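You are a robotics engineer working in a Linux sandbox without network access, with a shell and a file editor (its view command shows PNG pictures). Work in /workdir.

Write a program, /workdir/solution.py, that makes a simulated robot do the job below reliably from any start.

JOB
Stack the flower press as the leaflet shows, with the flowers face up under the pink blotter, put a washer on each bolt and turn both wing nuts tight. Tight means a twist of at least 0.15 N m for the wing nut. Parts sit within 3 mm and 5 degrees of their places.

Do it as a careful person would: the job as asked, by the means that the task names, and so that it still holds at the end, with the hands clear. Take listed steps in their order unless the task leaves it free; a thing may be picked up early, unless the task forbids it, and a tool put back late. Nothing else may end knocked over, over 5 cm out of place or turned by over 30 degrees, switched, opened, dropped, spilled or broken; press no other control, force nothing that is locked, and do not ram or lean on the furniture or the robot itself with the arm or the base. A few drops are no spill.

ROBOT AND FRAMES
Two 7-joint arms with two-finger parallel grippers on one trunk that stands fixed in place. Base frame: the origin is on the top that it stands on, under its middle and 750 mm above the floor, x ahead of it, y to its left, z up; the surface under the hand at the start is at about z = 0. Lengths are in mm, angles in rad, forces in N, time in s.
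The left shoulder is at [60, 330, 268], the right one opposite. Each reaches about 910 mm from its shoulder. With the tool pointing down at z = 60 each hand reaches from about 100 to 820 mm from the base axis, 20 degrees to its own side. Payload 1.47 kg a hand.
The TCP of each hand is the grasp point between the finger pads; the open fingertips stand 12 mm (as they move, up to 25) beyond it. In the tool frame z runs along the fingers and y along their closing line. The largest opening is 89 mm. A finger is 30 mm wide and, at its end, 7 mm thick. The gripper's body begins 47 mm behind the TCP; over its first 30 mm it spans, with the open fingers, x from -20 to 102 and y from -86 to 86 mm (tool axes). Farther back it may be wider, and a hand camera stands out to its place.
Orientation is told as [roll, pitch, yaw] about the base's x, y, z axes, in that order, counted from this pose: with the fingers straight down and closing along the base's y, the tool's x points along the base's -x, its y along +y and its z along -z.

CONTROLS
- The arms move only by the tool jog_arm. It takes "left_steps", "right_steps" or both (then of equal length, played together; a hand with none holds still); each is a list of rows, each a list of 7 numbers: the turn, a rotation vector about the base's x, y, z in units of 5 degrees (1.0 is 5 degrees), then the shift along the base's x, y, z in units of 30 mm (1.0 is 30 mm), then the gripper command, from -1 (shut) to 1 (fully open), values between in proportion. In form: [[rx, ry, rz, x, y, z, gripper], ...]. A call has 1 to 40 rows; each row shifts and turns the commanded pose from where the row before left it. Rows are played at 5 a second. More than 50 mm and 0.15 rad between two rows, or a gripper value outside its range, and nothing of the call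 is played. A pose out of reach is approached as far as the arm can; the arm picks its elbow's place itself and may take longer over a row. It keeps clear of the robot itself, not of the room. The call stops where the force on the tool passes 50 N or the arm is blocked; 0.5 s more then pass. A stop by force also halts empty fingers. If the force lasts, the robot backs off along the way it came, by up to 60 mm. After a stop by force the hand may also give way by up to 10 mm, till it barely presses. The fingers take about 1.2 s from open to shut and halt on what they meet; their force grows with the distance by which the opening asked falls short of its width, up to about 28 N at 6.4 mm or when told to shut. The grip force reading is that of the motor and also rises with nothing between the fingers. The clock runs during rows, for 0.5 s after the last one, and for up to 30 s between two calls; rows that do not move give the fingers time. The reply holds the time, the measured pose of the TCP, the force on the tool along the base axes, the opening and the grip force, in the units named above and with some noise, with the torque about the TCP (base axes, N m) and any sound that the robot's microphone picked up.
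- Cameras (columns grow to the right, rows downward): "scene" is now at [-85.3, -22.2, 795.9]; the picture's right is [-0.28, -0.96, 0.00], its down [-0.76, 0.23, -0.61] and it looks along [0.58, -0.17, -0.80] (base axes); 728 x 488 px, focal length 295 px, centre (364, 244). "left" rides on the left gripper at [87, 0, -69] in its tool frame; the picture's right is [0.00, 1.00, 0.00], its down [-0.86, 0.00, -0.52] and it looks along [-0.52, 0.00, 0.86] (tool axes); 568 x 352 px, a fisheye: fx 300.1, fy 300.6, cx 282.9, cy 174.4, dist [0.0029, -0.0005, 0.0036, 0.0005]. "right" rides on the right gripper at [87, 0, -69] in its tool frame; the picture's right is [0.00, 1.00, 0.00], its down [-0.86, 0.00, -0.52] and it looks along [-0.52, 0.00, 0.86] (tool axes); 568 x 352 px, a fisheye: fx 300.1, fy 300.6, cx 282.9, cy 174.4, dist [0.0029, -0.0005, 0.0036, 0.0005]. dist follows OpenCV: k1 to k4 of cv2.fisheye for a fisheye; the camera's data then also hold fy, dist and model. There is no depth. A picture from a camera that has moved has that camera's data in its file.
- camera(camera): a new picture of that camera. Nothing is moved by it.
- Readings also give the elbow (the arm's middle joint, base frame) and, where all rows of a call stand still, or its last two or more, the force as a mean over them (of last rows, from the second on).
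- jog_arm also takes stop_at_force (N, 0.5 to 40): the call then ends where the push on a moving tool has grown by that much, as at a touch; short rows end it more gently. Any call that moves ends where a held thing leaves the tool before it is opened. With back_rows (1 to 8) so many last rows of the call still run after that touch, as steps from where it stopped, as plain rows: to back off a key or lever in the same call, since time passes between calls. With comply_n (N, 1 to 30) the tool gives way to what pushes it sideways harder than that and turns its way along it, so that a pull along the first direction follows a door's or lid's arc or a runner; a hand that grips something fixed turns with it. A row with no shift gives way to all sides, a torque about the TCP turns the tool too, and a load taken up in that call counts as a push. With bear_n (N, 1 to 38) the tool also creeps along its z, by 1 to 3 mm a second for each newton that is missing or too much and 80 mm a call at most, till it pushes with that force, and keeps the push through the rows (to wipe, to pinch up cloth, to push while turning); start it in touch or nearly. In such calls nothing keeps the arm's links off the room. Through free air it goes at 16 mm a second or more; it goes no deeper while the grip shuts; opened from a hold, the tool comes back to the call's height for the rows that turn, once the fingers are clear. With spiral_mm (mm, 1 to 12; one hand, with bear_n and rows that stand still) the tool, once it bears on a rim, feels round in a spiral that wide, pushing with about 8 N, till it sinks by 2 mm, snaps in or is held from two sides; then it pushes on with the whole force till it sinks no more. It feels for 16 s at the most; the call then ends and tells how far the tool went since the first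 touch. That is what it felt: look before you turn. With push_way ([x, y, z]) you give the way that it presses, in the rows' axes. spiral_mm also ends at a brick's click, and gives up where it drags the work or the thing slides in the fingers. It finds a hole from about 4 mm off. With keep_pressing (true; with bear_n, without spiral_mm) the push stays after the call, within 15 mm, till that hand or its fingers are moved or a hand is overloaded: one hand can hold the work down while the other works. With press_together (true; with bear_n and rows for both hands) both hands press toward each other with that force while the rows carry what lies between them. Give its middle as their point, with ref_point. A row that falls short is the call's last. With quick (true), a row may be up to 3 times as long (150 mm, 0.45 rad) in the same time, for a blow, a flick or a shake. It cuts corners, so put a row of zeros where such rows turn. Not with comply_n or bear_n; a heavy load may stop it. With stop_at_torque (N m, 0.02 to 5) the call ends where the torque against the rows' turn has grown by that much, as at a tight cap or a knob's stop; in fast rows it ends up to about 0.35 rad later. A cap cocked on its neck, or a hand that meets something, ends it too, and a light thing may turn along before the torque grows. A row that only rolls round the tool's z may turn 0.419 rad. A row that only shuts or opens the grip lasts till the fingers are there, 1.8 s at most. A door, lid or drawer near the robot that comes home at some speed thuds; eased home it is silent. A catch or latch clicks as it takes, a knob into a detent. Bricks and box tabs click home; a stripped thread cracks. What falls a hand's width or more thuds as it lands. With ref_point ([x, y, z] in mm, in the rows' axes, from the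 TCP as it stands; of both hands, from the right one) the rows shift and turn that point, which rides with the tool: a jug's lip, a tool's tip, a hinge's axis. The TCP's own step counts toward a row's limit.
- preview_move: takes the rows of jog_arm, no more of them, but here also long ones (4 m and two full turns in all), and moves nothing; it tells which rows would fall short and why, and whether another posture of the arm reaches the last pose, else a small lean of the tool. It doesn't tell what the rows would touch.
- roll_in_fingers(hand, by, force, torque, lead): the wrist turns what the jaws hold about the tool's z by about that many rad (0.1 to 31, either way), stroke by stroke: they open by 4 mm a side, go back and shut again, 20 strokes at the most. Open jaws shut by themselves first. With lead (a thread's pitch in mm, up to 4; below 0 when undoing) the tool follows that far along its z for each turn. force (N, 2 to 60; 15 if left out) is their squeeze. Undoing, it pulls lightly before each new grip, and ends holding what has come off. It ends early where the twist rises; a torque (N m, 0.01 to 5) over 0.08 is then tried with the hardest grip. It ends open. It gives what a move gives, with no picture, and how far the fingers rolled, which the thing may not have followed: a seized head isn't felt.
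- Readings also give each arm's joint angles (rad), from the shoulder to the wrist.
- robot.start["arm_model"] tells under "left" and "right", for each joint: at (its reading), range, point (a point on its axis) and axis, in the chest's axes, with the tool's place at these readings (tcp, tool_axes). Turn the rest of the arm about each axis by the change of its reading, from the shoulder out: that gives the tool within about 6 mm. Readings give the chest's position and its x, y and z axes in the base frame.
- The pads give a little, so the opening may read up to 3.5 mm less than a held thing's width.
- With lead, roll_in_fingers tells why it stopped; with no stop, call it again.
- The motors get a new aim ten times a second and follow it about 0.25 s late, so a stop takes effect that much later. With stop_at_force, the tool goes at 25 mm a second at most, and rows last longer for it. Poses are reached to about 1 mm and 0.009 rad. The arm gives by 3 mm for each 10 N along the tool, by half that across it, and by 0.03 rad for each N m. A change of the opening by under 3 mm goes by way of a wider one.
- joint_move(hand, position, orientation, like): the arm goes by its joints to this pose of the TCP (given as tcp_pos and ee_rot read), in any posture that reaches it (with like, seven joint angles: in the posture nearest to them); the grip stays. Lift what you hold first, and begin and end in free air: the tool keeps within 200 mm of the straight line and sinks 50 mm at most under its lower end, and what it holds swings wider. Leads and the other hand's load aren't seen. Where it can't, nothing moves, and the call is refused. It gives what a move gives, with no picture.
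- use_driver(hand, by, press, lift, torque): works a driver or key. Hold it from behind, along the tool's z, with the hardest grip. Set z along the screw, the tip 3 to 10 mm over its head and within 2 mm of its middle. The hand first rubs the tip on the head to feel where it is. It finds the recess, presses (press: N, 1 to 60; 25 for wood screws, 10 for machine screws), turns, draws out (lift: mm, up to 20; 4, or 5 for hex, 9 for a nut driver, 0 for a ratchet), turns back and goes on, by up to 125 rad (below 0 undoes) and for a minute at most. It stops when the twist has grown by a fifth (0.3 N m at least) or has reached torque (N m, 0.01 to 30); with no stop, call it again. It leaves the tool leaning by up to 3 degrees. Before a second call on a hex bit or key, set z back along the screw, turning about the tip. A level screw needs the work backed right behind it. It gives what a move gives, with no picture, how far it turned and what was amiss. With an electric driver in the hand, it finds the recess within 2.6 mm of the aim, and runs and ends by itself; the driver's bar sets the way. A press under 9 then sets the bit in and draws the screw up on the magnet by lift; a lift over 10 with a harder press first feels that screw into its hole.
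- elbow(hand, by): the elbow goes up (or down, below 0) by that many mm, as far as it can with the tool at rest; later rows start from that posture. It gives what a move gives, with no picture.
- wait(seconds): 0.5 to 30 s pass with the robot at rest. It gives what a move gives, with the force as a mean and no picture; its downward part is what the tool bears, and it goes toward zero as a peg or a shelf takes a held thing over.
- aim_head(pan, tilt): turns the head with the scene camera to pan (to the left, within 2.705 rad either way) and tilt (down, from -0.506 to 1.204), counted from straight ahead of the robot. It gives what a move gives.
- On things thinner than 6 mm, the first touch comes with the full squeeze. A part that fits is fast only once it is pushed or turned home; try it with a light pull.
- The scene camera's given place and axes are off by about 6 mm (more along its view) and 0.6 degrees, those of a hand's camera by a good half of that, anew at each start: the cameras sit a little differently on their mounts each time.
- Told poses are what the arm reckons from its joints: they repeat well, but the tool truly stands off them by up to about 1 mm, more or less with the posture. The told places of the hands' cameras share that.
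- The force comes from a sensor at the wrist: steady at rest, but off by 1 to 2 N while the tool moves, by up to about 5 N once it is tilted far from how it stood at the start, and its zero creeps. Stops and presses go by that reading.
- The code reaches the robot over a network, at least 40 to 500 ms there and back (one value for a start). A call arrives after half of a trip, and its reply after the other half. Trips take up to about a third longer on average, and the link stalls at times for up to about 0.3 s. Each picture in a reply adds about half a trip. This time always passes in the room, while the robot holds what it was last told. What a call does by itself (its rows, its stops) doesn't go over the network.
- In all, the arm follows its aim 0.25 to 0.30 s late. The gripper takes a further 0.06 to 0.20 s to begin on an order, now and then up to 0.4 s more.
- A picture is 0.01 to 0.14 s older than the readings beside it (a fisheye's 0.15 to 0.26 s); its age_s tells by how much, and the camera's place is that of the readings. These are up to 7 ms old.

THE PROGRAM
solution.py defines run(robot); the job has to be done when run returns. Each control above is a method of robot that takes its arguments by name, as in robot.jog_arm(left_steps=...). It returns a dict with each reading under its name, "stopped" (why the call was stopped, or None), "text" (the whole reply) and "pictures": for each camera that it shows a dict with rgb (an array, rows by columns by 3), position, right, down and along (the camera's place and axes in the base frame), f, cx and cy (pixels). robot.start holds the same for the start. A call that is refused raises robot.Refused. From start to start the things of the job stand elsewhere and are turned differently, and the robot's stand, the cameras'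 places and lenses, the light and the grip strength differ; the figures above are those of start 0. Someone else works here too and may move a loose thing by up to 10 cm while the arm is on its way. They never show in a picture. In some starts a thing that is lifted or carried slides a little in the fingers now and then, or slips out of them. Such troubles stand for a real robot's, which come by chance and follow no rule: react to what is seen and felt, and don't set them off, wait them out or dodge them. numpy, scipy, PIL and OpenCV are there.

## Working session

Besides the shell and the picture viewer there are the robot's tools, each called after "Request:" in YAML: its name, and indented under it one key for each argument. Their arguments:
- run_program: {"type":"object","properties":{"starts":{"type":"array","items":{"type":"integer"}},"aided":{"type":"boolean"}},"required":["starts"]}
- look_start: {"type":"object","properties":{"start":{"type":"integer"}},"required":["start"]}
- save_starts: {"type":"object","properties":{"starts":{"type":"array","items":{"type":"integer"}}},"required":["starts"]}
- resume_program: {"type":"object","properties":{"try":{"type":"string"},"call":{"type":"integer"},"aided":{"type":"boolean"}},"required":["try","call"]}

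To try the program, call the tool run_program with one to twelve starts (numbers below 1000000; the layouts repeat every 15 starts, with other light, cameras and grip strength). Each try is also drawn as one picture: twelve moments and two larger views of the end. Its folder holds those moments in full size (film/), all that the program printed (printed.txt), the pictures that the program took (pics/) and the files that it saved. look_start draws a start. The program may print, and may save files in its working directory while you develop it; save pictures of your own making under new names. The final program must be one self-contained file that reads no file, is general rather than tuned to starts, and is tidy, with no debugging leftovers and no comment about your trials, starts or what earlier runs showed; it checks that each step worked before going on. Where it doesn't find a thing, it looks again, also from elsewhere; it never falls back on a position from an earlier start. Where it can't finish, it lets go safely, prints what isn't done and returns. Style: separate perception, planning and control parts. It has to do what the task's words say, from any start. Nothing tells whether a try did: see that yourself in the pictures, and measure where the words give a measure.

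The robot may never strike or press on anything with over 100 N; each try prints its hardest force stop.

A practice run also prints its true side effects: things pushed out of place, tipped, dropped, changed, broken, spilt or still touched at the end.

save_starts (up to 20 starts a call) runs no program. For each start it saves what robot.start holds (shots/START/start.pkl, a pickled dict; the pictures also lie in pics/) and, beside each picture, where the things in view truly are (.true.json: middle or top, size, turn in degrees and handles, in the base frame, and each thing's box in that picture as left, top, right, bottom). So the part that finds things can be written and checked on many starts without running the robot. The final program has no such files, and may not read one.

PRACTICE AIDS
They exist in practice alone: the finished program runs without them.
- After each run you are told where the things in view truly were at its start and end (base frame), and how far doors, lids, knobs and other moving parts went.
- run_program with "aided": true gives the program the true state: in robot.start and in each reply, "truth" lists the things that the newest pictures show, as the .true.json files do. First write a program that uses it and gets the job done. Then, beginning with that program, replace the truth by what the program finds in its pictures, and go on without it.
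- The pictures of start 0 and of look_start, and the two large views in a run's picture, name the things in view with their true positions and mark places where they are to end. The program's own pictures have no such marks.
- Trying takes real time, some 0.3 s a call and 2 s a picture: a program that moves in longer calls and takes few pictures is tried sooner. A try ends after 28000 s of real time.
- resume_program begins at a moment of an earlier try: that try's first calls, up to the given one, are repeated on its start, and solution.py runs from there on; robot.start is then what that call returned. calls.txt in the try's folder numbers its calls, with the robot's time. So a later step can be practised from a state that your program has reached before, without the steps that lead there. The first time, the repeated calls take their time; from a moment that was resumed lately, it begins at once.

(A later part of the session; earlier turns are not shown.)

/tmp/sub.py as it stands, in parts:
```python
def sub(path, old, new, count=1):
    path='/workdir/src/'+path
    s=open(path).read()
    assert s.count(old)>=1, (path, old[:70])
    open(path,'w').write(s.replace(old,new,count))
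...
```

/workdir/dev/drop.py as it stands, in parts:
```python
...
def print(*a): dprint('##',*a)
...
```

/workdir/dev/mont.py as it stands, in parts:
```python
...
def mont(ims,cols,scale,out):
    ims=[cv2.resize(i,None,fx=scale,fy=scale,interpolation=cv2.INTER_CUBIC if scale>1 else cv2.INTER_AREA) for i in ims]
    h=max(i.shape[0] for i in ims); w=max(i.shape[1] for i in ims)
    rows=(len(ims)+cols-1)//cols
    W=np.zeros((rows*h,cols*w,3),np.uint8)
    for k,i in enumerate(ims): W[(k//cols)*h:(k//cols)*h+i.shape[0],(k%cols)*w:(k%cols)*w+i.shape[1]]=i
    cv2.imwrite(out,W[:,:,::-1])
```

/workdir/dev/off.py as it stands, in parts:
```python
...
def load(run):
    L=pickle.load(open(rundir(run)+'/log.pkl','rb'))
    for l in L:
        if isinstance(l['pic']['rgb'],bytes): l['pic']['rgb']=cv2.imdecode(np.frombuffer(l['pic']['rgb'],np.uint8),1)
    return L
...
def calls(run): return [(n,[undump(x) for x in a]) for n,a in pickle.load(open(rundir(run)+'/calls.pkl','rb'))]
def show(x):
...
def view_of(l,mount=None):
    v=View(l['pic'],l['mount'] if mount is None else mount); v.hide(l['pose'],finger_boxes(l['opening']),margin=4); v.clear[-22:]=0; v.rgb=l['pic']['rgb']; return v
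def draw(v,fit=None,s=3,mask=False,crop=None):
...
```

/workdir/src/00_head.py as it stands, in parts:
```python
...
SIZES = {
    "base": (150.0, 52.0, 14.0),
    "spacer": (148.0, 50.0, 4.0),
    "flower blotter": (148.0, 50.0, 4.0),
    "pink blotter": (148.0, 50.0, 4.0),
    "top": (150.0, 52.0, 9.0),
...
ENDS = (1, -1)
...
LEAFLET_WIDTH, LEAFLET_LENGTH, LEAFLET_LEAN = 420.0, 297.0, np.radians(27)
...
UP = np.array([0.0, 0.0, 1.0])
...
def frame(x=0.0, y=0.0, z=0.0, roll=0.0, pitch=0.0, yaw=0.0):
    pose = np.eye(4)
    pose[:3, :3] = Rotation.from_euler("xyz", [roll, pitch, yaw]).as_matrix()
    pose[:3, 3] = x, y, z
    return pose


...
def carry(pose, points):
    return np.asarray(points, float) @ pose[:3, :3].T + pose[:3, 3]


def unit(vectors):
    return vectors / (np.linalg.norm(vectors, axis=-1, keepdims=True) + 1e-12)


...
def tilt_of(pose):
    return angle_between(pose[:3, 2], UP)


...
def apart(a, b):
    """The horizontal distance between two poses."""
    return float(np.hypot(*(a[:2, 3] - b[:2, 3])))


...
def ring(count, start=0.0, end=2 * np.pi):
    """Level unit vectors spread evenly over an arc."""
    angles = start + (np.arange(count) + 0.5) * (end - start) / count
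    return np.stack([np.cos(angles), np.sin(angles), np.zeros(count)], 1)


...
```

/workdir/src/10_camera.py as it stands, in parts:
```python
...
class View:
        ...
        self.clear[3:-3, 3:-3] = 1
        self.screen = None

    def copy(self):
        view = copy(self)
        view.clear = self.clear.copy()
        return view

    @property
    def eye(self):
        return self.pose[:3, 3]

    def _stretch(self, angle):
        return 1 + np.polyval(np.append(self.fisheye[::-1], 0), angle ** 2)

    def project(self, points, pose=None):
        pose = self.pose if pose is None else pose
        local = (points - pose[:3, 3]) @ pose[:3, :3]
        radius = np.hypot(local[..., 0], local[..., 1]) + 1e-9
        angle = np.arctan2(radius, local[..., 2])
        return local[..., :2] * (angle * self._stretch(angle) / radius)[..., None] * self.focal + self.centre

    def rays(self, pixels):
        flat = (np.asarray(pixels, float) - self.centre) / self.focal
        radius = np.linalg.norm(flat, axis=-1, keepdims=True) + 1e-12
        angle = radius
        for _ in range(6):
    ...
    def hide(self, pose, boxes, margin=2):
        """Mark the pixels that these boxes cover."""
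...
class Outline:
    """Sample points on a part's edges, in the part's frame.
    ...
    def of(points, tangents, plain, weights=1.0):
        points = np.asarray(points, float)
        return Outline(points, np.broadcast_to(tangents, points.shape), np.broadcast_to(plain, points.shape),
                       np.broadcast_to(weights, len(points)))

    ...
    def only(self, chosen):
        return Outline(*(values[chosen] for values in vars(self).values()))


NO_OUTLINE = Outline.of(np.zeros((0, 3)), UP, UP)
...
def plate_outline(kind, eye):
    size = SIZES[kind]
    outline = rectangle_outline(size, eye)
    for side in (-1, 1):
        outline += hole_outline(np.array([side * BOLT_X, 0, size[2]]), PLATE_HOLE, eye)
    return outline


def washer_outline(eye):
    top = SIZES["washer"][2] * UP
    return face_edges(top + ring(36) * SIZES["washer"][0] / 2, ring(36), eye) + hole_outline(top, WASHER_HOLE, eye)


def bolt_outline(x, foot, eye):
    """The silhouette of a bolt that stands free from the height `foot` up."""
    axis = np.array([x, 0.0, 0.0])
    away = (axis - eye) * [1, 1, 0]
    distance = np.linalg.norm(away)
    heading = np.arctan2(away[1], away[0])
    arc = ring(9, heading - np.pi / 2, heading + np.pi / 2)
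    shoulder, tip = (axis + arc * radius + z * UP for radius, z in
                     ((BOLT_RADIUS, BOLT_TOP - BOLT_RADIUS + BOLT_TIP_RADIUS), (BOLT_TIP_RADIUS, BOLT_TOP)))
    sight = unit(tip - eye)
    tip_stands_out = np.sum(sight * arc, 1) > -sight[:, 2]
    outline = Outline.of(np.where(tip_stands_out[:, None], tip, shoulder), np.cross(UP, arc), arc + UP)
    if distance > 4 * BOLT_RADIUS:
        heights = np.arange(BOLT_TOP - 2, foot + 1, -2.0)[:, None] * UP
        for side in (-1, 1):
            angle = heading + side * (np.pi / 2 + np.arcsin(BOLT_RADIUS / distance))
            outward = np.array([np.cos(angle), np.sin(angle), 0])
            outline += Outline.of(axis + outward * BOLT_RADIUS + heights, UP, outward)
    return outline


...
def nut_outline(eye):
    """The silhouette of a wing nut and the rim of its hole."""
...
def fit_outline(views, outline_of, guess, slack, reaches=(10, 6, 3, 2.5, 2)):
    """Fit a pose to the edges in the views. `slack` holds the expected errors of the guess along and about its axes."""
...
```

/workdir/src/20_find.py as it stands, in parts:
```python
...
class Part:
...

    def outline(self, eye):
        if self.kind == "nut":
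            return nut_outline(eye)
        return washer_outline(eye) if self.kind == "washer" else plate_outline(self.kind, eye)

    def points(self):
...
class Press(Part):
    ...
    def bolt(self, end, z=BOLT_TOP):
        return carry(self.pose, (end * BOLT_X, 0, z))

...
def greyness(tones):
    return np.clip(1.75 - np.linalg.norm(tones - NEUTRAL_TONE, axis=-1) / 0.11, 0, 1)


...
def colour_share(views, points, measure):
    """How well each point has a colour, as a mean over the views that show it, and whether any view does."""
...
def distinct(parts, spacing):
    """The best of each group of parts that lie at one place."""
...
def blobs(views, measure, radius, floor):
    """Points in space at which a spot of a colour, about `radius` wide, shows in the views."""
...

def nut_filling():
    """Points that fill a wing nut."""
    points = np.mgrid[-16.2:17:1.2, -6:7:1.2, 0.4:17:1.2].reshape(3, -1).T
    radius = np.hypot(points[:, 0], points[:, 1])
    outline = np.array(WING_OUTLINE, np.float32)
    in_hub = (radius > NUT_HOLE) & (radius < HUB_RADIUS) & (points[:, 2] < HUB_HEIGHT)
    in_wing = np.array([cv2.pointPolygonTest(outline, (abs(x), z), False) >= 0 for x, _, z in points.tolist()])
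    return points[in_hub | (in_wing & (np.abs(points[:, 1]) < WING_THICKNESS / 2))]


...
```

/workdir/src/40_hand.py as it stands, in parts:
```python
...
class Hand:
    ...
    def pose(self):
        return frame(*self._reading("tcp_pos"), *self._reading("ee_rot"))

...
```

```bash
cd /workdir; cat /tmp/sub.py; cat dev/off.py; cat dev/sum.py; cat dev/lg.sh dev/gs.sh; ls runs | tail -30; df -h /workdir | tail -1
```

```text
def sub(path, old, new, count=1):
    path='/workdir/src/'+path
    s=open(path).read()
    assert s.count(old)>=1, (path, old[:70])
    open(path,'w').write(s.replace(old,new,count))
def between(path, start, end, new):
    path='/workdir/src/'+path
    s=open(path).read()
    i=s.index(start); j=s.index(end,i) if end else len(s)
    open(path,'w').write(s[:i]+new+s[j:])
H,C,F,P,A,J='00_head.py 10_camera.py 20_find.py 30_plan.py 40_hand.py 50_job.py'.split()
import sys,glob,pickle
sys.path.insert(0,'/workdir/dev')
for f in sorted(glob.glob('/workdir/src/*.py')): exec(compile(open(f).read(),f,'exec'))
from mont import mont
def P(T):
    if T is None: return 'None'
    e=np.degrees(Rotation.from_matrix(T[:3,:3]).as_euler('xyz'))
    return '(%.1f %.1f %.1f | %.1f %.1f %.1f)'%(*T[:3,3],*e)
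def rundir(run): return sorted(glob.glob(f'/workdir/runs/{run}*'),key=len)[0]
def load(run):
    L=pickle.load(open(rundir(run)+'/log.pkl','rb'))
    for l in L:
        if isinstance(l['pic']['rgb'],bytes): l['pic']['rgb']=cv2.imdecode(np.frombuffer(l['pic']['rgb'],np.uint8),1)
    return L
def undump(x):
    if isinstance(x,tuple) and len(x) and isinstance(x[0],str):
        if x[0]=='Part': return globals()[x[1]](**x[2])
        if x[0]=='Scene': return Scene(x[1],x[2],undump(x[3]),[undump(p) for p in x[4]])
    return x
def calls(run): return [(n,[undump(x) for x in a]) for n,a in pickle.load(open(rundir(run)+'/calls.pkl','rb'))]
def show(x):
    if isinstance(x,Press): return 'PRESS %s L%d w%s n%s s%.2f'%(P(x.pose),x.layers,sorted(x.washers),sorted(x.nuts),x.score)
    if isinstance(x,Part): return '%s %s s%.2f'%(x.kind,P(x.pose),x.score)
    if isinstance(x,Scene): return 'mat %s leaf %s\n      '%(P(x.mat),P(x.leaflet))+'\n      '.join(show(p) for p in [x.press]+x.parts)
    if isinstance(x,Grasp): return 'grasp %s w%.0f o%.0f g%d sq%d'%(P(x.pose),x.width,x.opening,x.on_ground,x.square)
    if isinstance(x,np.ndarray) and x.shape==(4,4): return P(x)
    if isinstance(x,(list,tuple)): return '['+', '.join(show(y) for y in x)+']'
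    if isinstance(x,float): return '%.2f'%x
    return str(x)
def view_of(l,mount=None):
    v=View(l['pic'],l['mount'] if mount is None else mount); v.hide(l['pose'],finger_boxes(l['opening']),margin=4); v.clear[-22:]=0; v.rgb=l['pic']['rgb']; return v
def draw(v,fit=None,s=3,mask=False,crop=None):
    im=cv2.resize(v.rgb,None,fx=s,fy=s,interpolation=cv2.INTER_CUBIC)
    if mask:
        c,_=cv2.findContours(cv2.resize(v.clear,None,fx=s,fy=s,interpolation=cv2.INTER_NEAREST),cv2.RETR_LIST,cv2.CHAIN_APPROX_NONE); cv2.drawContours(im,c,-1,(0,255,255),1)
    for f in (fit if isinstance(fit,list) else [fit] if fit else []):
        for m in f.matches:
            if m.view is not v: continue
            for p,q in zip(m.pixels,v.project(carry(f.pose,m.points))):
                cv2.circle(im,tuple(np.round((p+.5)*s-.5).astype(int).tolist()),1,(255,0,0),-1); cv2.circle(im,tuple(np.round((q+.5)*s-.5).astype(int).tolist()),1,(0,0,255),-1)
    if crop is not None:
        x,y,r=[int(a*s) for a in crop]; im=cv2.copyMakeBorder(im,r,r,r,r,cv2.BORDER_CONSTANT)[max(y,0):max(y,0)+2*r,max(x,0):max(x,0)+2*r]
    return im
import sys,glob,re
short=[('TEST.*','D'),('the fingers had no room.*','room'),('a finger met.*','met'),('the fingers missed.*','miss'),('.* has moved.*','moved'),('.*not where it was seen.*','gone'),('no .* is to be seen.*','unseen'),('.*slipped out.*','SLIP'),('.*left the tool.*','SLIP'),('.*does not sit square.*','unsq'),('.*shifted in the.*','shift'),('it is not on the bolt.*','noton'),('the bolts are not.*','bolts'),('it does not lie flat.*','notflat')]
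for d in sorted(sum([glob.glob(f'/workdir/runs/{r}*') for r in sys.argv[1:]],[])):
    out='';last=None
    txt=open(d+'/out.txt').read()
    for l in txt.split('\n'):
        if l.startswith('====='): step=re.sub(r' t [\d.]+ real.*','',l[6:]).replace('the ','').replace('starting ','')
        w=None
        if l.startswith(' > plan_put_downs') and 'base' not in step: w='p'
        if l.startswith('##'):
            w=l[3:].split(': ',1)[-1] if l.startswith('## Trouble') else '['+l[3:60]+']'
            for a,b in short:
                if l.startswith('## Trouble') and re.fullmatch(a,w): w=b; break
            w=w[:70]
        if w:
            if step!=last: out+=f' |{step}:'; last=step
            out+=' '+w
    print(d.split('/')[-1],out,'Traceback'*('Traceback' in txt),re.findall(r'^real \d+',txt,re.M))
#!/bin/sh
# usage: lg.sh run pattern nlines  -> compact log from the first match on
awk -v p="$2" 'f||$0~p{f=1;print}' /workdir/runs/$1/out.txt | grep -v "   pic \|views_from_above\|'park'\]\|close_views\|'settle'\|^      washer\|^      top\|let_go'\]" | sed "s/ J1 [-0-9]* ey [-0-9]*//; s/'//g; s/ Tz[-0-9.]*//; s/ cpu .*//; s/stopped in row/STOP/; s/{stop_at_force: /{/" | cut -c1-${4:-165} | head -${3:-40}
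#!/bin/sh
# usage: gs.sh run pattern nlines -> only the grasp story
awk -v p="$2" 'f||$0~p{f=1;print}' /workdir/runs/$1/out.txt | grep "^##\|DROP\|fit_part\|plan_grasps\|close_on'\]\|'close_on', \|drag'\|push'\|plan_push\|fit_held\|put_down\|=====" | grep -v "   pic \|'settle'\|plan_grasps #[0-9]* \[\]" | sed "s/ J1 [-0-9]* ey [-0-9]*//; s/'//g; s/ Tz[-0-9.]*//; s/ cpu .*//; s/stopped in row.*left the tool.*/LEFT/; s/stopped in row.*/STOP/; s/{stop_at_force: /{/; s/\], \[[0-9].*//; s/Trouble with [^:]*://" | cut -c1-${4:-140} | awk '/plan_grasps/{if(pg){pg=0;next};pg=1;print;next}{pg=0;print}' | head -${3:-40}
017_start36
017_start37
017_start38
017_start40
017_start42
017_start43
018_start45
018_start46
018_start47
018_start48
018_start49
018_start50
018_start51
018_start52
018_start53
018_start55
018_start57
018_start58
019_start60
019_start61
019_start62
019_start63
019_start64
019_start66
019_start68
019_start69
019_start70
019_start71
019_start73
019_start74
/dev/vda        252G  6.9G   75G   9% /
```

```bash
cd /workdir; python dev/sum.py runs/019_* | cut -c1-900
```

```text
(no output)
```

```bash
cd /workdir; python dev/sum.py 019_ | cut -c1-700
```

```text
019_start60  |layer 2, flower blotter: D room unseen unseen unseen unseen unseen unseen unseen unseen unseen unseen unseen unseen unseen unseen unseen unseen unseen unseen unseen unseen unseen unseen [Not done: layer 2, the flower blotter; layer 3, the pink ]  ['real 5232']
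019_start61  |placing base: D |layer 1, spacer: D p |layer 4, spacer: D |layer 5, top: D p |left washer: D D miss |right washer: D miss |left nut: SLIP D p p p p unsq p p p p unsq p p p p unsq p D p p p p unsq p p p p unsq p p SLIP p p p p SLIP p p p SLIP p p p p unsq p p p p unsq p p p p unsq p p p p unsq p p p p unsq p p p p unsq p p p p unsq p p SLIP [Letting go: the left hand was stopped in row 1 (left hand] p p SLIP met p |right nut: SLIP SLIP [Letting go: the right hand was stopped in row 2 (right ha] D p |last look: [The press is stacked and tight.]  ['real 6059']
019_start62  |layer 1, spacer: D p |left washer: D |right washer: D D |left nut: D D |right nut: D |last look: [The press is stacked and tight.]  ['real 1331']
019_start63  |placing base: D |layer 2, flower blotter: D room room |left washer: D p SLIP [Letting go: the washer slipped out of the fingers.] moved D |right washer: D D |left nut: D D |right nut: D SLIP [Letting go: the left hand was stopped in row 1 (left hand] p room p p SLIP p D |last look: [The press is stacked and tight.]  ['real 2477']
019_start64  |placing base: D |layer 4, spacer: D met met p |layer 5, top: gone |left washer: D |right washer: D |left nut: D D p room p |right nut: D D p |last look: [The press is stacked and tight.]  ['real 1866']
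019_start66  |layer 4, spacer: D room room room p |left washer: D D |right washer: unseen unseen unseen unseen unseen unseen unseen unseen unseen unseen unseen unseen unseen unseen unseen unseen unseen unseen unseen unseen unseen unseen unseen unseen [Not done: the right washer; starting the left nut; starti]  ['real 6272']
019_start68  |placing base: D |left washer: D p room |right washer: D D |left nut: moved D p p p p unsq p p p p unsq p p p p unsq p p p p unsq p p SLIP [Letting go: the left hand was stopped in row 3 (left hand] p p p p unsq p p p p unsq p SLIP p p p p unsq p p p p unsq p p p p unsq p p p p unsq p p p SLIP p p p p SLIP p p p p unsq p p p p unsq p p p p unsq p p p p unsq p p p p unsq p p p p unsq p p p p unsq p p p p SLIP [Not done: starting the left nut; starting the right nut; ]  ['real 5882']
019_start69  |layer 1, spacer: D |layer 2, flower blotter: D |layer 5, top: D room p |left washer: D p D p room |right washer: D unseen unseen unseen unseen unseen unseen unseen unseen unseen unseen unseen unseen unseen unseen gone unseen gone unseen unseen unseen unseen gone unseen [Not done: the right washer; starting the left nut; starti]  ['real 5888']
019_start70  |placing base: D |layer 2, flower blotter: SLIP room p |layer 4, spacer: D |layer 5, top: D room room |left washer: D D p the base does not lie where it was put. noton bolts p [Letting go: the washer slipped out of the fingers.] SLIP bolts p moved bolts p noton SLIP [Letting go: the left hand was stopped in row 1 (left hand] bolts p noton miss [Letting go: the left hand was stopped in row 3 (left hand] miss noton noton noton bolts p noton noton noton noton noton [Not done: the left washer; the right washer; starting the]  ['real 6568']
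019_start71  |layer 1, spacer: D room room |left washer: D |right washer: D unseen unseen unseen unseen unseen unseen unseen unseen unseen unseen unseen unseen unseen unseen unseen unseen unseen unseen unseen unseen unseen unseen unseen [Not done: the right washer; starting the left nut; starti]  ['real 6096']
019_start73  |layer 1, spacer: D p |layer 3, pink blotter: D |left washer: D |right washer: D D |left nut: D p D p |right nut: p D D p |last look: [The press is stacked and tight.]  ['real 1954']
019_start74  |placing base: D |layer 1, spacer: D room room |layer 2, flower blotter: D |left washer: D |right washer: D |left nut: D D |right nut: D p room the right hand was stopped in row 33 (right hand): the arm was blocked p p p D |last look: [The press is stacked and tight.]  ['real 2001']
```

```bash
cd /workdir; ls runs/019_start66 runs/019_start69 | head -40; ls dev; cat dev/mont.py; grep -n "unseen\|no washer" runs/019_start66/out.txt | head -3
```

```text
runs/019_start66:
calls.pkl
calls.txt
film
film.png
log.pkl
out.txt
pics
printed.txt
solution.py

runs/019_start69:
calls.pkl
calls.txt
film
film.png
log.pkl
out.txt
pics
printed.txt
solution.py
arm.py
arm2.py
arm3.py
ba1.py
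ba1b.py
ba2.py
carve.py
data.py
devlib.py
drop.py
e3.py
e4.py
e5.py
e6.py
e7.py
e8.py
explore1.py
explore2.py
geo.py
gs.sh
lg.sh
mk.sh
mont.py
off.py
post.py
slides.py
sum.py
t1.py
t10.py
t11.py
t12.py
t13.py
t14.py
t15.py
t16.py
t17.py
t18.py
t19.py
t2.py
t3.py
t4.py
t5.py
t6.py
t7.py
t8.py
t9.py
tr.sh
x004.pkl
xlib.py
import sys,pickle,numpy as np,cv2
def mont(ims,cols,scale,out):
    ims=[cv2.resize(i,None,fx=scale,fy=scale,interpolation=cv2.INTER_CUBIC if scale>1 else cv2.INTER_AREA) for i in ims]
    h=max(i.shape[0] for i in ims); w=max(i.shape[1] for i in ims)
    rows=(len(ims)+cols-1)//cols
    W=np.zeros((rows*h,cols*w,3),np.uint8)
    for k,i in enumerate(ims): W[(k//cols)*h:(k//cols)*h+i.shape[0],(k%cols)*w:(k%cols)*w+i.shape[1]]=i
    cv2.imwrite(out,W[:,:,::-1])
771:## Trouble with the right washer: no washer is to be seen.
805:## Trouble with the right washer: no washer is to be seen.
838:## Trouble with the right washer: no washer is to be seen.
```

```bash
cd /workdir; for s in 66 69 71; do echo == $s; n=$(grep -n "no washer" runs/019_start$s/out.txt | head -1 | cut -d: -f1); head -$n runs/019_start$s/out.txt | grep "DROP" | tail -1; head -$n runs/019_start$s/out.txt | tail -45 | grep "pic \|PRESS\|washer\|nut" | cut -c1-120; done
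```

```text
== 66
  DROP washer (408.8 -30.2 96.0 | 0.1 0.2 -136.1)
      PRESS (425.0 -39.4 8.0 | 0.0 0.0 88.0) L5 w[] n[] s0.89
      washer (408.9 -31.6 47.4 | 0.5 -0.7 -0.0) s0.85
      nut (619.3 72.4 0.0 | 0.0 0.0 90.0) s0.81
      nut (547.4 171.2 6.0 | 0.0 0.0 75.0) s0.74 cpu 62.0
   pic 148 right ['close_views', 'pick_up']
   pic 149 right ['close_views', 'pick_up']
 > fit_part #183 washer (409.0 -30.5 46.9 | -0.0 0.0 -0.0) s0.97 cpu 0.0
   pic 150 right ['last_look', 'close_on']
   pic 151 right ['fetch', 'put_washer']
 > fit_held #186 washer (408.5 -31.1 81.7 | -0.0 0.0 -0.0) s1.00 cpu 0.0
   pic 152 right ['sight_bolts', 'thread']
 > fit_held #187 washer (408.1 -30.4 76.1 | -0.0 0.0 -1.0) s1.00 cpu 0.0
   pic 153 right ['sight_bolts', 'thread']
 > fit_held #188 washer (373.6 5.8 76.1 | -0.0 0.0 -1.1) s1.00 cpu 0.0
   pic 154 right ['thread', 'lay_on_stack']
 > fit_held #190 washer (426.7 22.9 64.8 | -0.0 0.0 -1.1) s1.00 cpu 0.0
   pic 155 right ['close_views', 'see_press']
   pic 156 right ['close_views', 'see_press']
 > fit_seated_nut #192 None cpu 0.0
 > fit_seated_nut #193 None cpu 0.0
 > read_press #193 PRESS (425.0 -39.4 8.0 | 0.0 -0.0 87.9) L5 w[1] n[] s0.87 cpu 0.1
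===== the right washer t 1130.5 real 1604
## Trouble with the right washer: no washer is to be seen.
== 69
  DROP washer (519.2 10.8 95.8 | -0.1 -0.5 179.9)
   pic 175 left ['fetch', 'put_washer']
 > fit_held #171 washer (519.3 10.5 50.9 | 0.0 -0.0 -0.1) s1.00 cpu 0.0
  DROP washer (519.2 10.8 95.8 | -0.1 -0.5 179.9)
## Trouble with the right washer: TEST the washer was let fall.
   pic 176 left ['close_views', 'see_press']
   pic 177 left ['close_views', 'see_press']
 > fit_seated_nut #173 None cpu 0.0
 > fit_seated_nut #174 None cpu 0.0
 > read_press #174 PRESS (358.7 32.1 8.0 | 0.0 -0.0 89.9) L5 w[1] n[] s0.81 cpu 0.2
   pic 178 right ['views_from_above', 'survey']
   pic 179 right ['views_from_above', 'survey']
   pic 180 left ['views_from_above', 'survey']
   pic 181 left ['views_from_above', 'survey']
      PRESS (358.7 32.1 8.0 | 0.0 -0.0 89.9) L5 w[1] n[] s0.81
      nut (614.4 159.5 -1.7 | 0.0 18.0 -15.0) s0.77
      nut (611.0 363.8 0.0 | 0.0 0.0 45.0) s0.72 cpu 7.7
   pic 182 right ['views_from_above', 'survey']
   pic 183 right ['views_from_above', 'survey']
   pic 184 left ['views_from_above', 'survey']
   pic 185 left ['views_from_above', 'survey']
      PRESS (358.7 32.1 8.0 | 0.0 -0.0 89.9) L5 w[1] n[] s0.81
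      nut (614.4 159.5 -1.7 | 0.0 18.0 -15.0) s0.78
      nut (611.0 363.8 0.0 | 0.0 0.0 45.0) s0.72 cpu 60.8
## Trouble with the right washer: no washer is to be seen.
== 71
  DROP washer (425.8 -126.8 93.8 | 0.2 -0.4 -152.0)
 > fit_held #143 washer (411.4 -171.7 76.1 | 0.0 -0.0 27.7) s1.00 cpu 0.0
   pic 123 right ['sight_bolts', 'thread']
 > fit_held #144 washer (388.2 -128.3 75.8 | -0.0 0.0 27.7) s1.00 cpu 0.0
  DROP washer (425.8 -126.8 93.8 | 0.2 -0.4 -152.0)
## Trouble with the right washer: TEST the washer was let fall.
   pic 124 right ['close_views', 'see_press']
   pic 125 right ['close_views', 'see_press']
 > fit_seated_nut #147 None cpu 0.0
 > fit_seated_nut #148 None cpu 0.0
 > read_press #148 PRESS (438.6 -64.6 8.0 | 0.0 0.0 93.9) L5 w[1] n[] s0.98 cpu 0.1
   pic 126 right ['views_from_above', 'survey']
   pic 127 right ['views_from_above', 'survey']
   pic 128 left ['views_from_above', 'survey']
   pic 129 left ['views_from_above', 'survey']
      PRESS (438.6 -64.6 8.0 | 0.0 0.0 93.9) L5 w[1] n[] s0.98
      nut (513.4 222.7 6.0 | 0.0 0.0 165.0) s0.84
      nut (584.3 32.5 6.0 | 0.0 0.0 0.0) s0.81 cpu 6.4
   pic 130 right ['views_from_above', 'survey']
   pic 131 right ['views_from_above', 'survey']
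   pic 132 left ['views_from_above', 'survey']
   pic 133 left ['views_from_above', 'survey']
      PRESS (438.6 -64.6 8.0 | 0.0 0.0 93.9) L5 w[1] n[] s0.98
      nut (513.4 222.7 6.0 | 0.0 0.0 165.0) s0.81
      nut (584.3 32.5 6.0 | 0.0 0.0 0.0) s0.79 cpu 70.3
## Trouble with the right washer: no washer is to be seen.
```

```bash
cd /workdir; for s in 66 69 71; do echo == $s; n=$(grep -n "no washer" runs/019_start$s/out.txt | head -1 | cut -d: -f1); tail -n +$n runs/019_start$s/out.txt | head -36 | grep "pic " | awk '{printf "%s ", $2}'; echo; done
cat > /tmp/w1.py <<'E'
exec(open('/workdir/dev/off.py').read())
ims=[]
for run,idx in (('019_start66',[159,160,161,162]),('019_start69',[178,179,180,181]),('019_start71',[126,127,128,129])):
    L=load(run)
    ims+=[L[i]['pic']['rgb'] for i in idx[1::2]]
mont(ims,2,1.5,'/tmp/a.png')
E
python /tmp/w1.py
```

```text
== 66
157 158 159 160 161 162 163 164 165 166 
== 69
186 187 188 189 190 191 192 193 194 195 196 
== 71
134 135 136 137 138 139 140 141 142 143 144 
```

View /tmp/a.png

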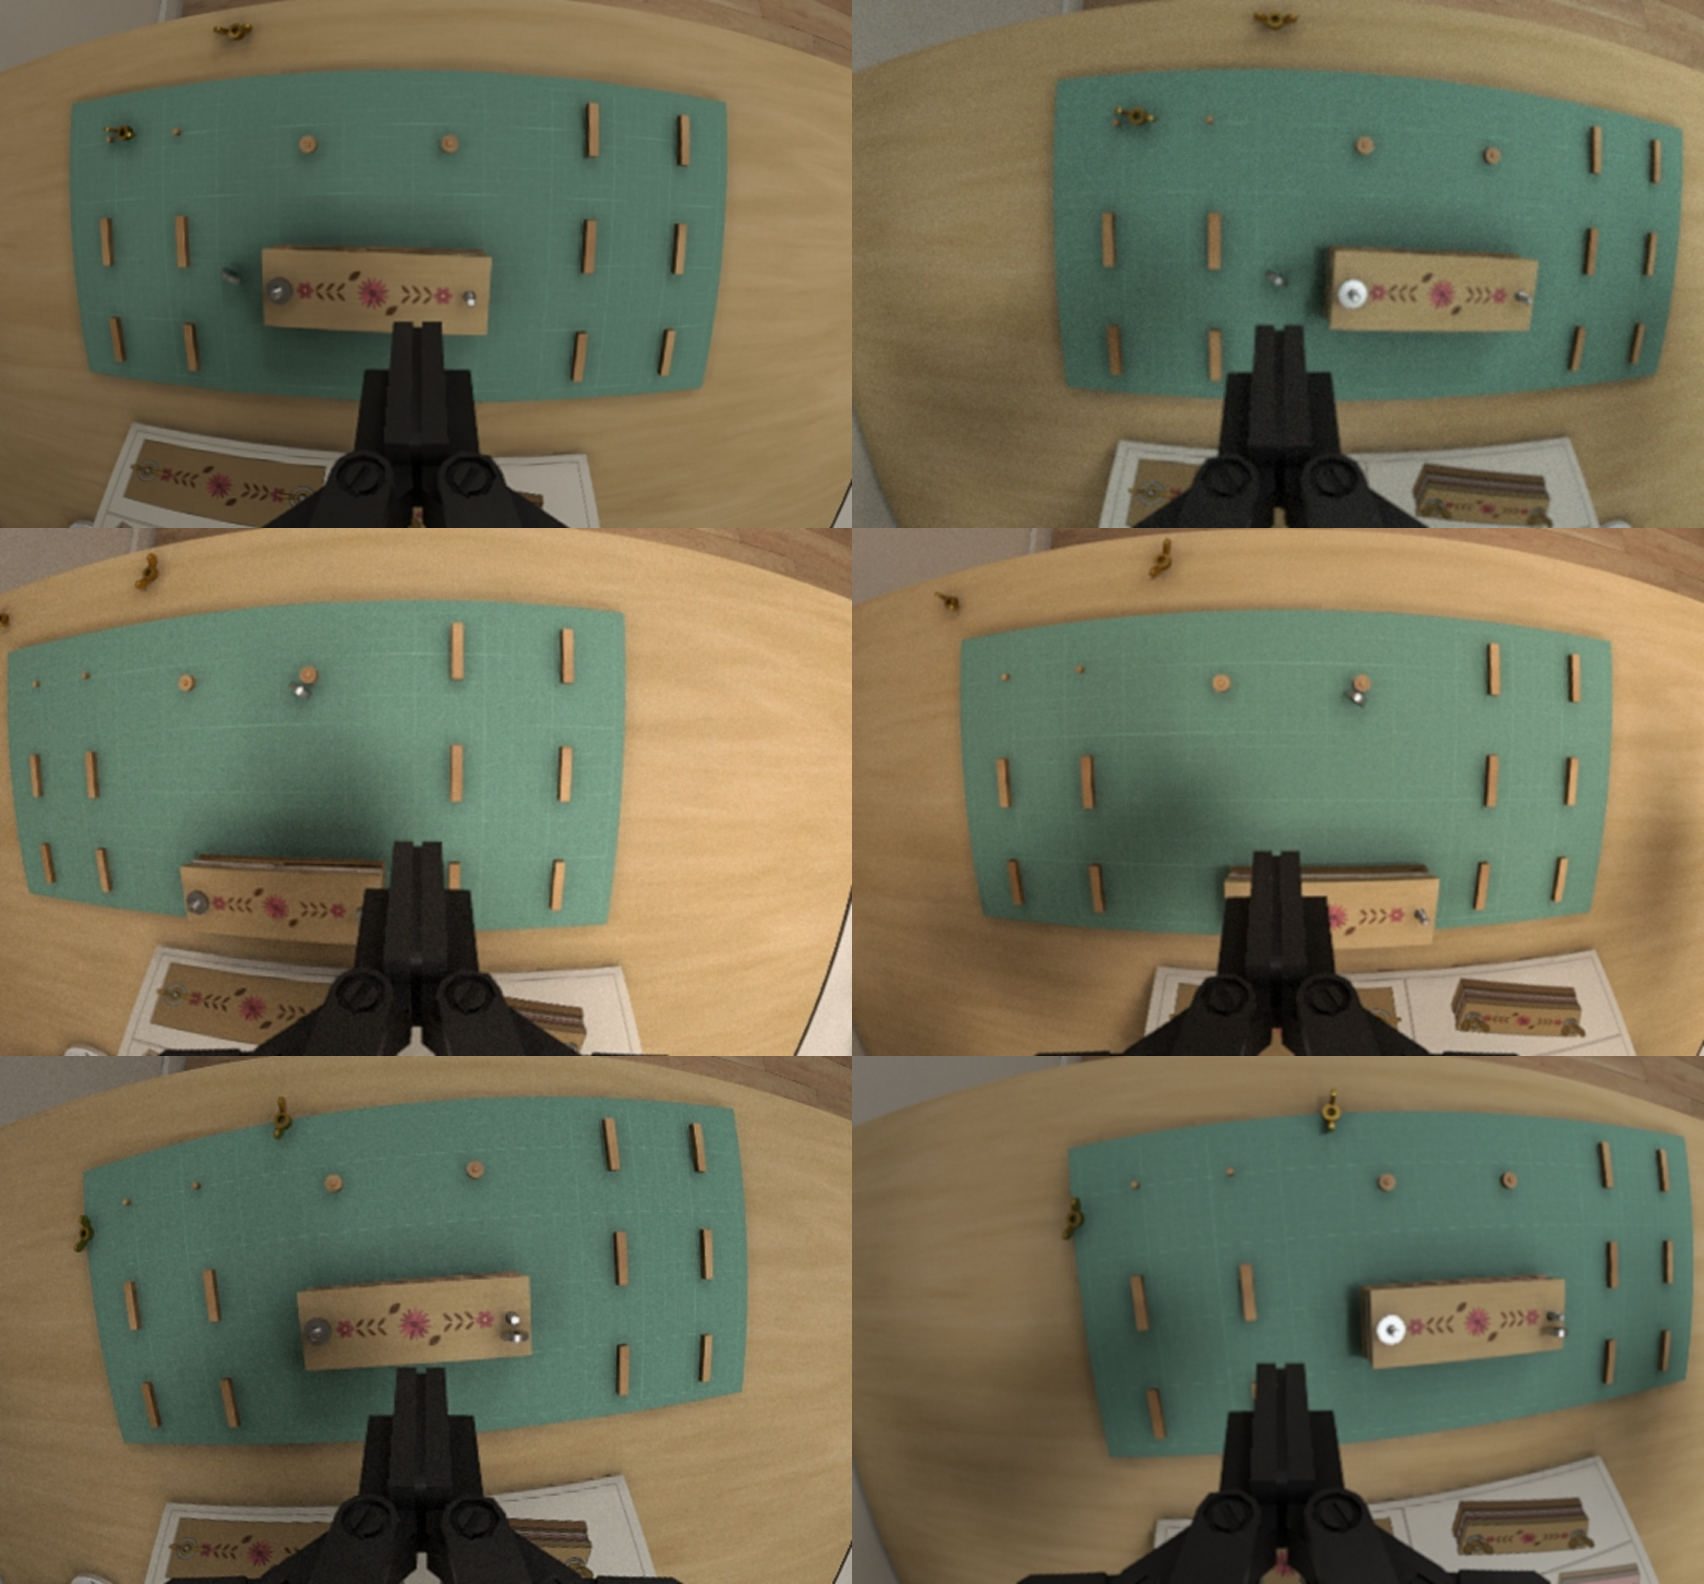

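```bash
cd /workdir; cat > /tmp/w2.py <<'E'
exec(open('/workdir/dev/off.py').read())
ims=[]
for run,idx,cl in (('019_start66',range(159,167),[157,158]),('019_start69',range(178,186),[176,177]),('019_start71',range(126,134),[124,125])):
    L=load(run)
    V=[view_of(L[i]) for i in idx]
    sp=blobs(V,greyness,6.0,0.08)
    print(run,[(np.round(s.pose[:3,3]).tolist(),round(s.score,2)) for s in sp])
    p={'66':(425,62,17),'69':(515,-40,17),'71':(424,-128,54)}[run[-2:]]
    s=min(sp,key=lambda s:apart(s.pose,frame(*p))); p=s.pose[:3,3]
    for v in [V[1],V[3],V[5]]+[view_of(L[i]) for i in cl]:
        c=v.project(p); 
        a=draw(v,s=4,crop=(*c,25)); 
        v.rgb=(np.repeat(greyness(v.tones)[...,None],3,2)*255).astype(np.uint8); b=draw(v,s=4,crop=(*c,25))
        im=np.zeros((400,200,3),np.uint8); im[:a.shape[0],:a.shape[1]]=a; im[200:200+b.shape[0],:b.shape[1]]=b
        ims.append(im)
mont(ims,8,1,'/tmp/a.png')
E
python /tmp/w2.py
```

```text
019_start66 [([427.0, 23.0, 51.0], 0.47), ([276.0, 63.0, 10.0], 0.4), ([276.0, 39.0, 13.0], 0.39), ([279.0, 156.0, 10.0], 0.37), ([271.0, -76.0, 14.0], 0.37), ([275.0, 48.0, 11.0], 0.37), ([279.0, 116.0, 13.0], 0.37), ([277.0, 97.0, 10.0], 0.37), ([277.0, 87.0, 12.0], 0.37), ([279.0, 139.0, 12.0], 0.35), ([275.0, 24.0, 13.0], 0.35), ([430.0, 70.0, 22.0], 0.35), ([272.0, -63.0, 14.0], 0.34), ([281.0, 187.0, 14.0], 0.33), ([423.0, -102.0, 54.0], 0.32), ([270.0, -115.0, 37.0], 0.29), ([272.0, -48.0, 15.0], 0.29), ([633.0, 452.0, 37.0], 0.27), ([641.0, 468.0, 25.0], 0.27), ([618.0, 262.0, 71.0], 0.24), ([264.0, -197.0, 14.0], 0.24), ([236.0, -74.0, 71.0], 0.24), ([617.0, 413.0, 66.0], 0.24), ([273.0, -29.0, 12.0], 0.24), ([211.0, -237.0, 14.0], 0.23), ([277.0, 587.0, 14.0], 0.23), ([247.0, 0.0, 55.0], 0.23), ([235.0, 115.0, 71.0],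 0.23), ([232.0, 81.0, 71.0], 0.22), ([652.0, 286.0, 1.0], 0.22), ([331.0, 561.0, 39.0], 0.21), ([330.0, 586.0, 14.0], 0.21), ([615.0, 566.0, 34.0], 0.21), ([666.0, 217.0, 0.0], 0.2), ([647.0, 141.0, 10.0], 0.2), ([352.0, 599.0, 0.0], 0.19), ([651.0, 451.0, 0.0], 0.18), ([289.0, 44.0, 71.0], 0.18), ([699.0, 348.0, 14.0], 0.17), ([616.0, 209.0, 66.0], 0.17), ([646.0, 192.0, 13.0], 0.17), ([644.0, 375.0, 14.0], 0.16), ([645.0, 215.0, 14.0], 0.15), ([645.0, 226.0, 14.0], 0.15), ([631.0, -17.0, 39.0], 0.12), ([675.0, 260.0, 14.0], 0.1), ([683.0, 292.0, 14.0], 0.1), ([206.0, 690.0, 0.0], 0.09)]
019_start69 [([358.0, 94.0, 49.0], 0.46), ([284.0, 54.0, 13.0], 0.4), ([282.0, 64.0, 8.0], 0.39), ([282.0, 36.0, 10.0], 0.38), ([283.0, 26.0, 12.0], 0.38), ([283.0, 98.0, 8.0], 0.37), ([284.0, 86.0, 11.0], 0.37), ([281.0, 7.0, 10.0], 0.37), ([281.0, 76.0, 4.0], 0.36), ([284.0, 119.0, 10.0], 0.36), ([510.0, 14.0, 18.0], 0.35), ([296.0, 114.0, 66.0], 0.34), ([286.0, 157.0, 12.0], 0.34), ([280.0, -116.0, 14.0], 0.33), ([283.0, -104.0, 22.0], 0.32), ([273.0, -131.0, 4.0], 0.32), ([279.0, -30.0, 10.0], 0.31), ([441.0, -572.0, 15.0], 0.29), ([443.0, -562.0, 25.0], 0.29), ([278.0, -238.0, 14.0], 0.28), ([359.0, -32.0, 52.0], 0.28), ([277.0, -79.0, 9.0], 0.27), ([595.0, 685.0, 14.0], 0.27), ([617.0, 700.0, 3.0], 0.27), ([290.0, -148.0, 52.0], 0.27), ([434.0, 703.0, 1.0], 0.27), ([626.0, 705.0, 0.0], 0.27), ([584.0, 683.0, 14.0], 0.27), ([476.0, 703.0, 0.0], 0.27), ([455.0, 701.0, 1.0], 0.26), ([276.0, -202.0, 14.0], 0.26), ([623.0, 428.0, 63.0], 0.26), ([228.0, -576.0, 14.0], 0.25), ([502.0, 701.0, 2.0], 0.25), ([256.0, -31.0, 57.0], 0.25), ([642.0, 265.0, 24.0], 0.24), ([211.0, 689.0, 14.0], 0.24), ([242.0, 24.0, 70.0], 0.24), ([267.0, -33.0, 37.0], 0.22), ([652.0, 269.0, 0.0], 0.22), ([329.0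, -566.0, 22.0], 0.22), ([652.0, 649.0, 0.0], 0.22), ([648.0, 345.0, 9.0], 0.2), ([211.0, 111.0, 43.0], 0.19), ([619.0, 259.0, 71.0], 0.19), ([642.0, 164.0, 21.0], 0.19), ([692.0, 347.0, 14.0], 0.16), ([646.0, 374.0, 14.0], 0.16), ([644.0, 409.0, 19.0], 0.16), ([630.0, 192.0, 44.0], 0.15), ([383.0, 104.0, 27.0], 0.12), ([651.0, 31.0, 2.0], 0.1), ([377.0, 25.0, 10.0], 0.06)]
019_start71 [([436.0, -1.0, 51.0], 0.48), ([266.0, 76.0, 13.0], 0.39), ([262.0, 87.0, 8.0], 0.38), ([270.0, 7.0, 8.0], 0.38), ([270.0, 33.0, 14.0], 0.37), ([268.0, 65.0, 20.0], 0.37), ([268.0, 49.0, 14.0], 0.36), ([259.0, 132.0, 11.0], 0.36), ([261.0, 113.0, 11.0], 0.36), ([261.0, 150.0, 21.0], 0.36), ([443.0, -127.0, 54.0], 0.33), ([283.0, -112.0, 11.0], 0.33), ([280.0, -102.0, 6.0], 0.32), ([279.0, -77.0, 10.0], 0.32), ([434.0, -129.0, 60.0], 0.32), ([274.0, -22.0, 13.0], 0.31), ([227.0, 194.0, 14.0], 0.29), ([220.0, 109.0, 71.0], 0.28), ([647.0, 488.0, 12.0], 0.27), ([291.0, -190.0, 14.0], 0.26), ([277.0, -193.0, 14.0], 0.25), ([629.0, 296.0, 49.0], 0.24), ([617.0, 584.0, 18.0], 0.22), ([319.0, 585.0, 15.0], 0.22), ([618.0, 252.0, 71.0], 0.21), ([294.0, 586.0, 14.0], 0.21), ([246.0, -83.0, 61.0], 0.21), ([506.0, 587.0, 14.0], 0.2), ([654.0, 367.0, 0.0], 0.2), ([551.0, 587.0, 14.0], 0.2), ([478.0, 586.0, 14.0], 0.2), ([594.0, 585.0, 16.0], 0.2), ([654.0, 299.0, 0.0], 0.2), ([569.0, 587.0, 14.0], 0.2), ([387.0, 586.0, 14.0], 0.19), ([373.0, 586.0, 14.0], 0.19), ([644.0, 138.0, 16.0], 0.19), ([649.0, 180.0, 12.0], 0.18), ([700.0, 355.0, 14.0], 0.17), ([654.0, 281.0, 0.0], 0.16), ([649.0, 206.0, 8.0], 0.16), ([261.0, -68.0, 45.0], 0.16), ([647.0, 413.0, 14.0], 0.15), ([646.0, 239.0, 14.0], 0.15), ([632.0, -13.0, 38.0], 0.11), ([665.0, 236.0, 14.0], 0.1)]
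```

View /tmp/a.png

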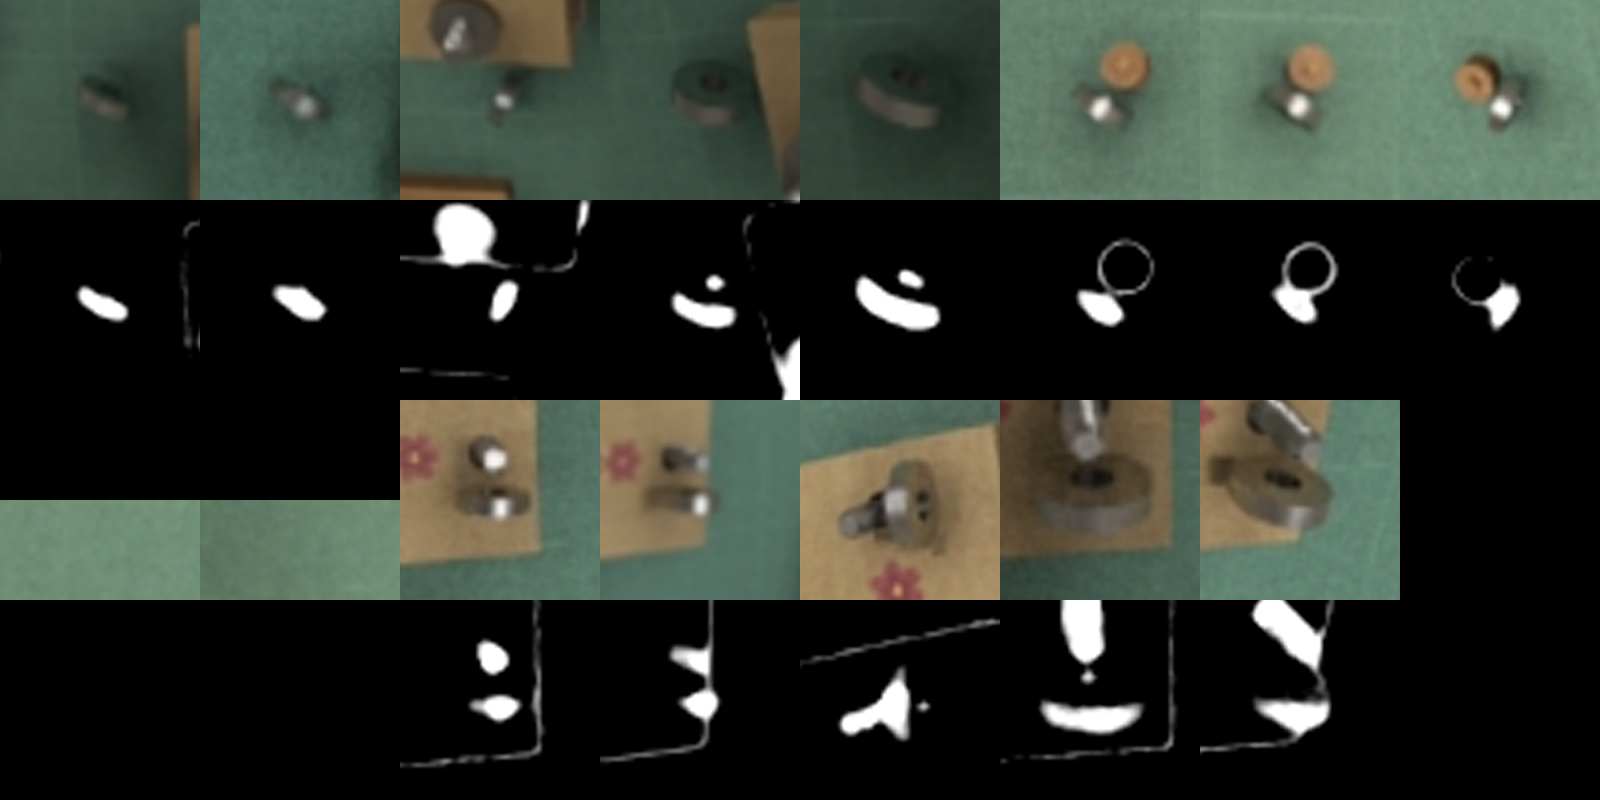

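```bash
cd /workdir; cp -r src /tmp/src_019; cat > /tmp/e.py <<'E'
exec(open('/tmp/sub.py').read())
sub(C,'''def bolt_outline(x, foot, eye):''','''def standing_washer_outline(eye):
    """The edges of a washer's rim. Those that do not border on the part of the rim that is seen count less."""
    diameter, _, height = SIZES["washer"]
    outline, outward = NO_OUTLINE, ring(36)
    for z, way in ((0, -1), (height, 1)):
        points = outward * diameter / 2 + z * UP
        sight = unit(eye - points)
        rim_seen, face_seen = np.sum(sight * outward, 1) > 0.15, way * sight[:, 2] > 0.2
        edges = Outline.of(points, np.cross(UP, outward), way * UP, np.where(rim_seen, 1.0, 0.3))
        outline += edges.only(rim_seen | face_seen)
    return outline


def bolt_outline(x, foot, eye):''')
sub(F,'''    def outline(self, eye):
        if self.kind == "nut":
            return nut_outline(eye)
        return washer_outline(eye) if self.kind == "washer" else plate_outline(self.kind, eye)
''','''    @property
    def on_edge(self):
        return self.kind == "washer" and tilt_of(self.pose) > np.radians(65)

    def outline(self, eye):
        if self.is_board:
            return plate_outline(self.kind, eye)
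        if self.kind == "nut":
            return nut_outline(eye)
        return standing_washer_outline(eye) if self.on_edge else washer_outline(eye)
''')
sub(F,'''def nut_filling():''','''def fit_standing_washer(views, top):
    """A washer on its edge with its highest point about here. Its faces mirror the ground; only its upper rim is grey."""
    diameter, _, height = SIZES["washer"]
    rim = ring(9, 0.8, np.pi - 0.8) * diameter / 2 + height / 2 * UP
    beside = np.concatenate([rim + way * height * 1.3 * UP for way in (-1, 1)] + [rim[[0, -1]] * (2.4, 0.5, 1)])
    washers = []
    for yaw in np.radians(np.arange(0, 180, 20)):
        start = frame(*top, roll=np.pi / 2, yaw=yaw) @ frame(0, 1.5 - diameter / 2, -height / 2)
        fit = fit_outline(views, standing_washer_outline, start, (1.5, 3, 1.5, 1e-5, 0.2, 1e-5), (4, 3, 2.5, 2))
        on_rim, around = (colour_share(views, carry(fit.pose, points), greyness)[0].mean() for points in (rim, beside))
        washers.append(Part("washer", fit.pose, (fit.support + on_rim - around) / 2))
    return max(washers, key=lambda washer: washer.score)


def find_standing_washers(views, taken):
    """Washers on their edges, away from the grey things at the poses `taken`."""
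    spots = [spot for spot in blobs(views, greyness, 6.0, 0.2) if all(apart(spot.pose, pose) > 5.5 for pose in taken)]
    washers = [fit_standing_washer(views, spot.pose[:3, 3]) for spot in spots]
    return distinct([washer for washer in washers if washer.score > 0.3], 12)


def nut_filling():''')
E
python /tmp/e.py
cat > /tmp/w3.py <<'E'
exec(open('/workdir/dev/off.py').read())
import time
ims=[]
for run,idx,cl,p in (('019_start66',range(159,167),[157,158],(430,70)),('019_start69',range(178,186),[],(510,14)),('019_start71',range(126,134),[124,125],(424,-128))):
    L=load(run)
    V=[view_of(L[i]) for i in idx]
    sc=[a[1] for n,a in calls(run) if n=='read_scene' and a[0][0]==idx[0]][0]
    for view in V:
        view.hide(sc.leaflet, [((0, -LEAFLET_WIDTH / 2, z), (0, LEAFLET_WIDTH / 2, z + 50)) for z in range(0, 250, 50)]); view.screen=sc.press
    t=time.time()
    W=find_standing_washers(V,[frame(*sc.press.bolt(e)) for e in ENDS])
    print(run,'%.1f'%(time.time()-t),'\n   '.join(show(w) for w in W))
    w=min(W,key=lambda s:apart(s.pose,frame(*p)))
    f=fit_outline(V,standing_washer_outline,w.pose,(1e-3,)*6,(2,))
    for v in (V[1],V[3],V[5]): ims.append(draw(v,f,s=6,crop=(*v.project(w.pose[:3,3]),20)))
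    if cl:
        Cv=[view_of(L[i]) for i in cl]
        w=fit_standing_washer(Cv,carry(w.pose,(0,7.5,2))); print('  close',show(w))
        f=fit_outline(Cv,standing_washer_outline,w.pose,(1e-3,)*6,(2,)); print(f.support)
        for v in Cv: ims.append(draw(v,f,s=6,crop=(*v.project(w.pose[:3,3]),20)))
mont(ims,7,1,'/tmp/a.png')
E
python /tmp/w3.py
```

```text
019_start66 27.3 washer (428.8 71.4 16.6 | 90.0 -0.0 61.6) s0.84
   washer (614.4 567.6 22.6 | 90.0 0.0 -38.4) s0.34
   washer (274.4 587.0 5.6 | 90.0 0.0 20.7) s0.34
   washer (635.2 468.4 8.8 | 90.0 -0.0 82.8) s0.32
   washer (645.6 451.8 -13.8 | 90.0 0.0 93.1) s0.31
   washer (613.5 412.1 55.2 | 90.0 0.0 92.7) s0.30
  close washer (429.0 71.0 17.7 | 90.0 -0.0 64.4) s0.84
0.7698519515477794
019_start69 45.9 washer (507.0 16.6 14.5 | 90.0 0.0 54.8) s0.72
   washer (444.1 -563.0 16.6 | 90.0 0.0 93.0) s0.42
   washer (299.7 -570.8 1.5 | 90.0 0.0 11.9) s0.37
   washer (328.7 -562.8 9.5 | 90.0 -0.0 20.1) s0.36
   washer (408.5 -569.8 2.1 | 90.0 0.0 13.8) s0.34
   washer (529.9 686.7 1.6 | 90.0 0.0 11.7) s0.33
   washer (370.2 -553.6 19.9 | 90.0 -0.0 13.0) s0.32
   washer (646.0 650.2 -8.8 | 90.0 0.0 87.9) s0.31
   washer (385.1 -567.7 4.7 | 90.0 -0.0 2.5) s0.31
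019_start71 31.6 washer (431.3 -127.4 55.1 | 90.0 -0.0 89.1) s0.68
   washer (291.9 585.7 5.1 | 90.0 -0.0 -20.9) s0.41
  close washer (430.8 -127.4 54.8 | 90.0 -0.0 90.1) s0.88
0.8471074380165289
```

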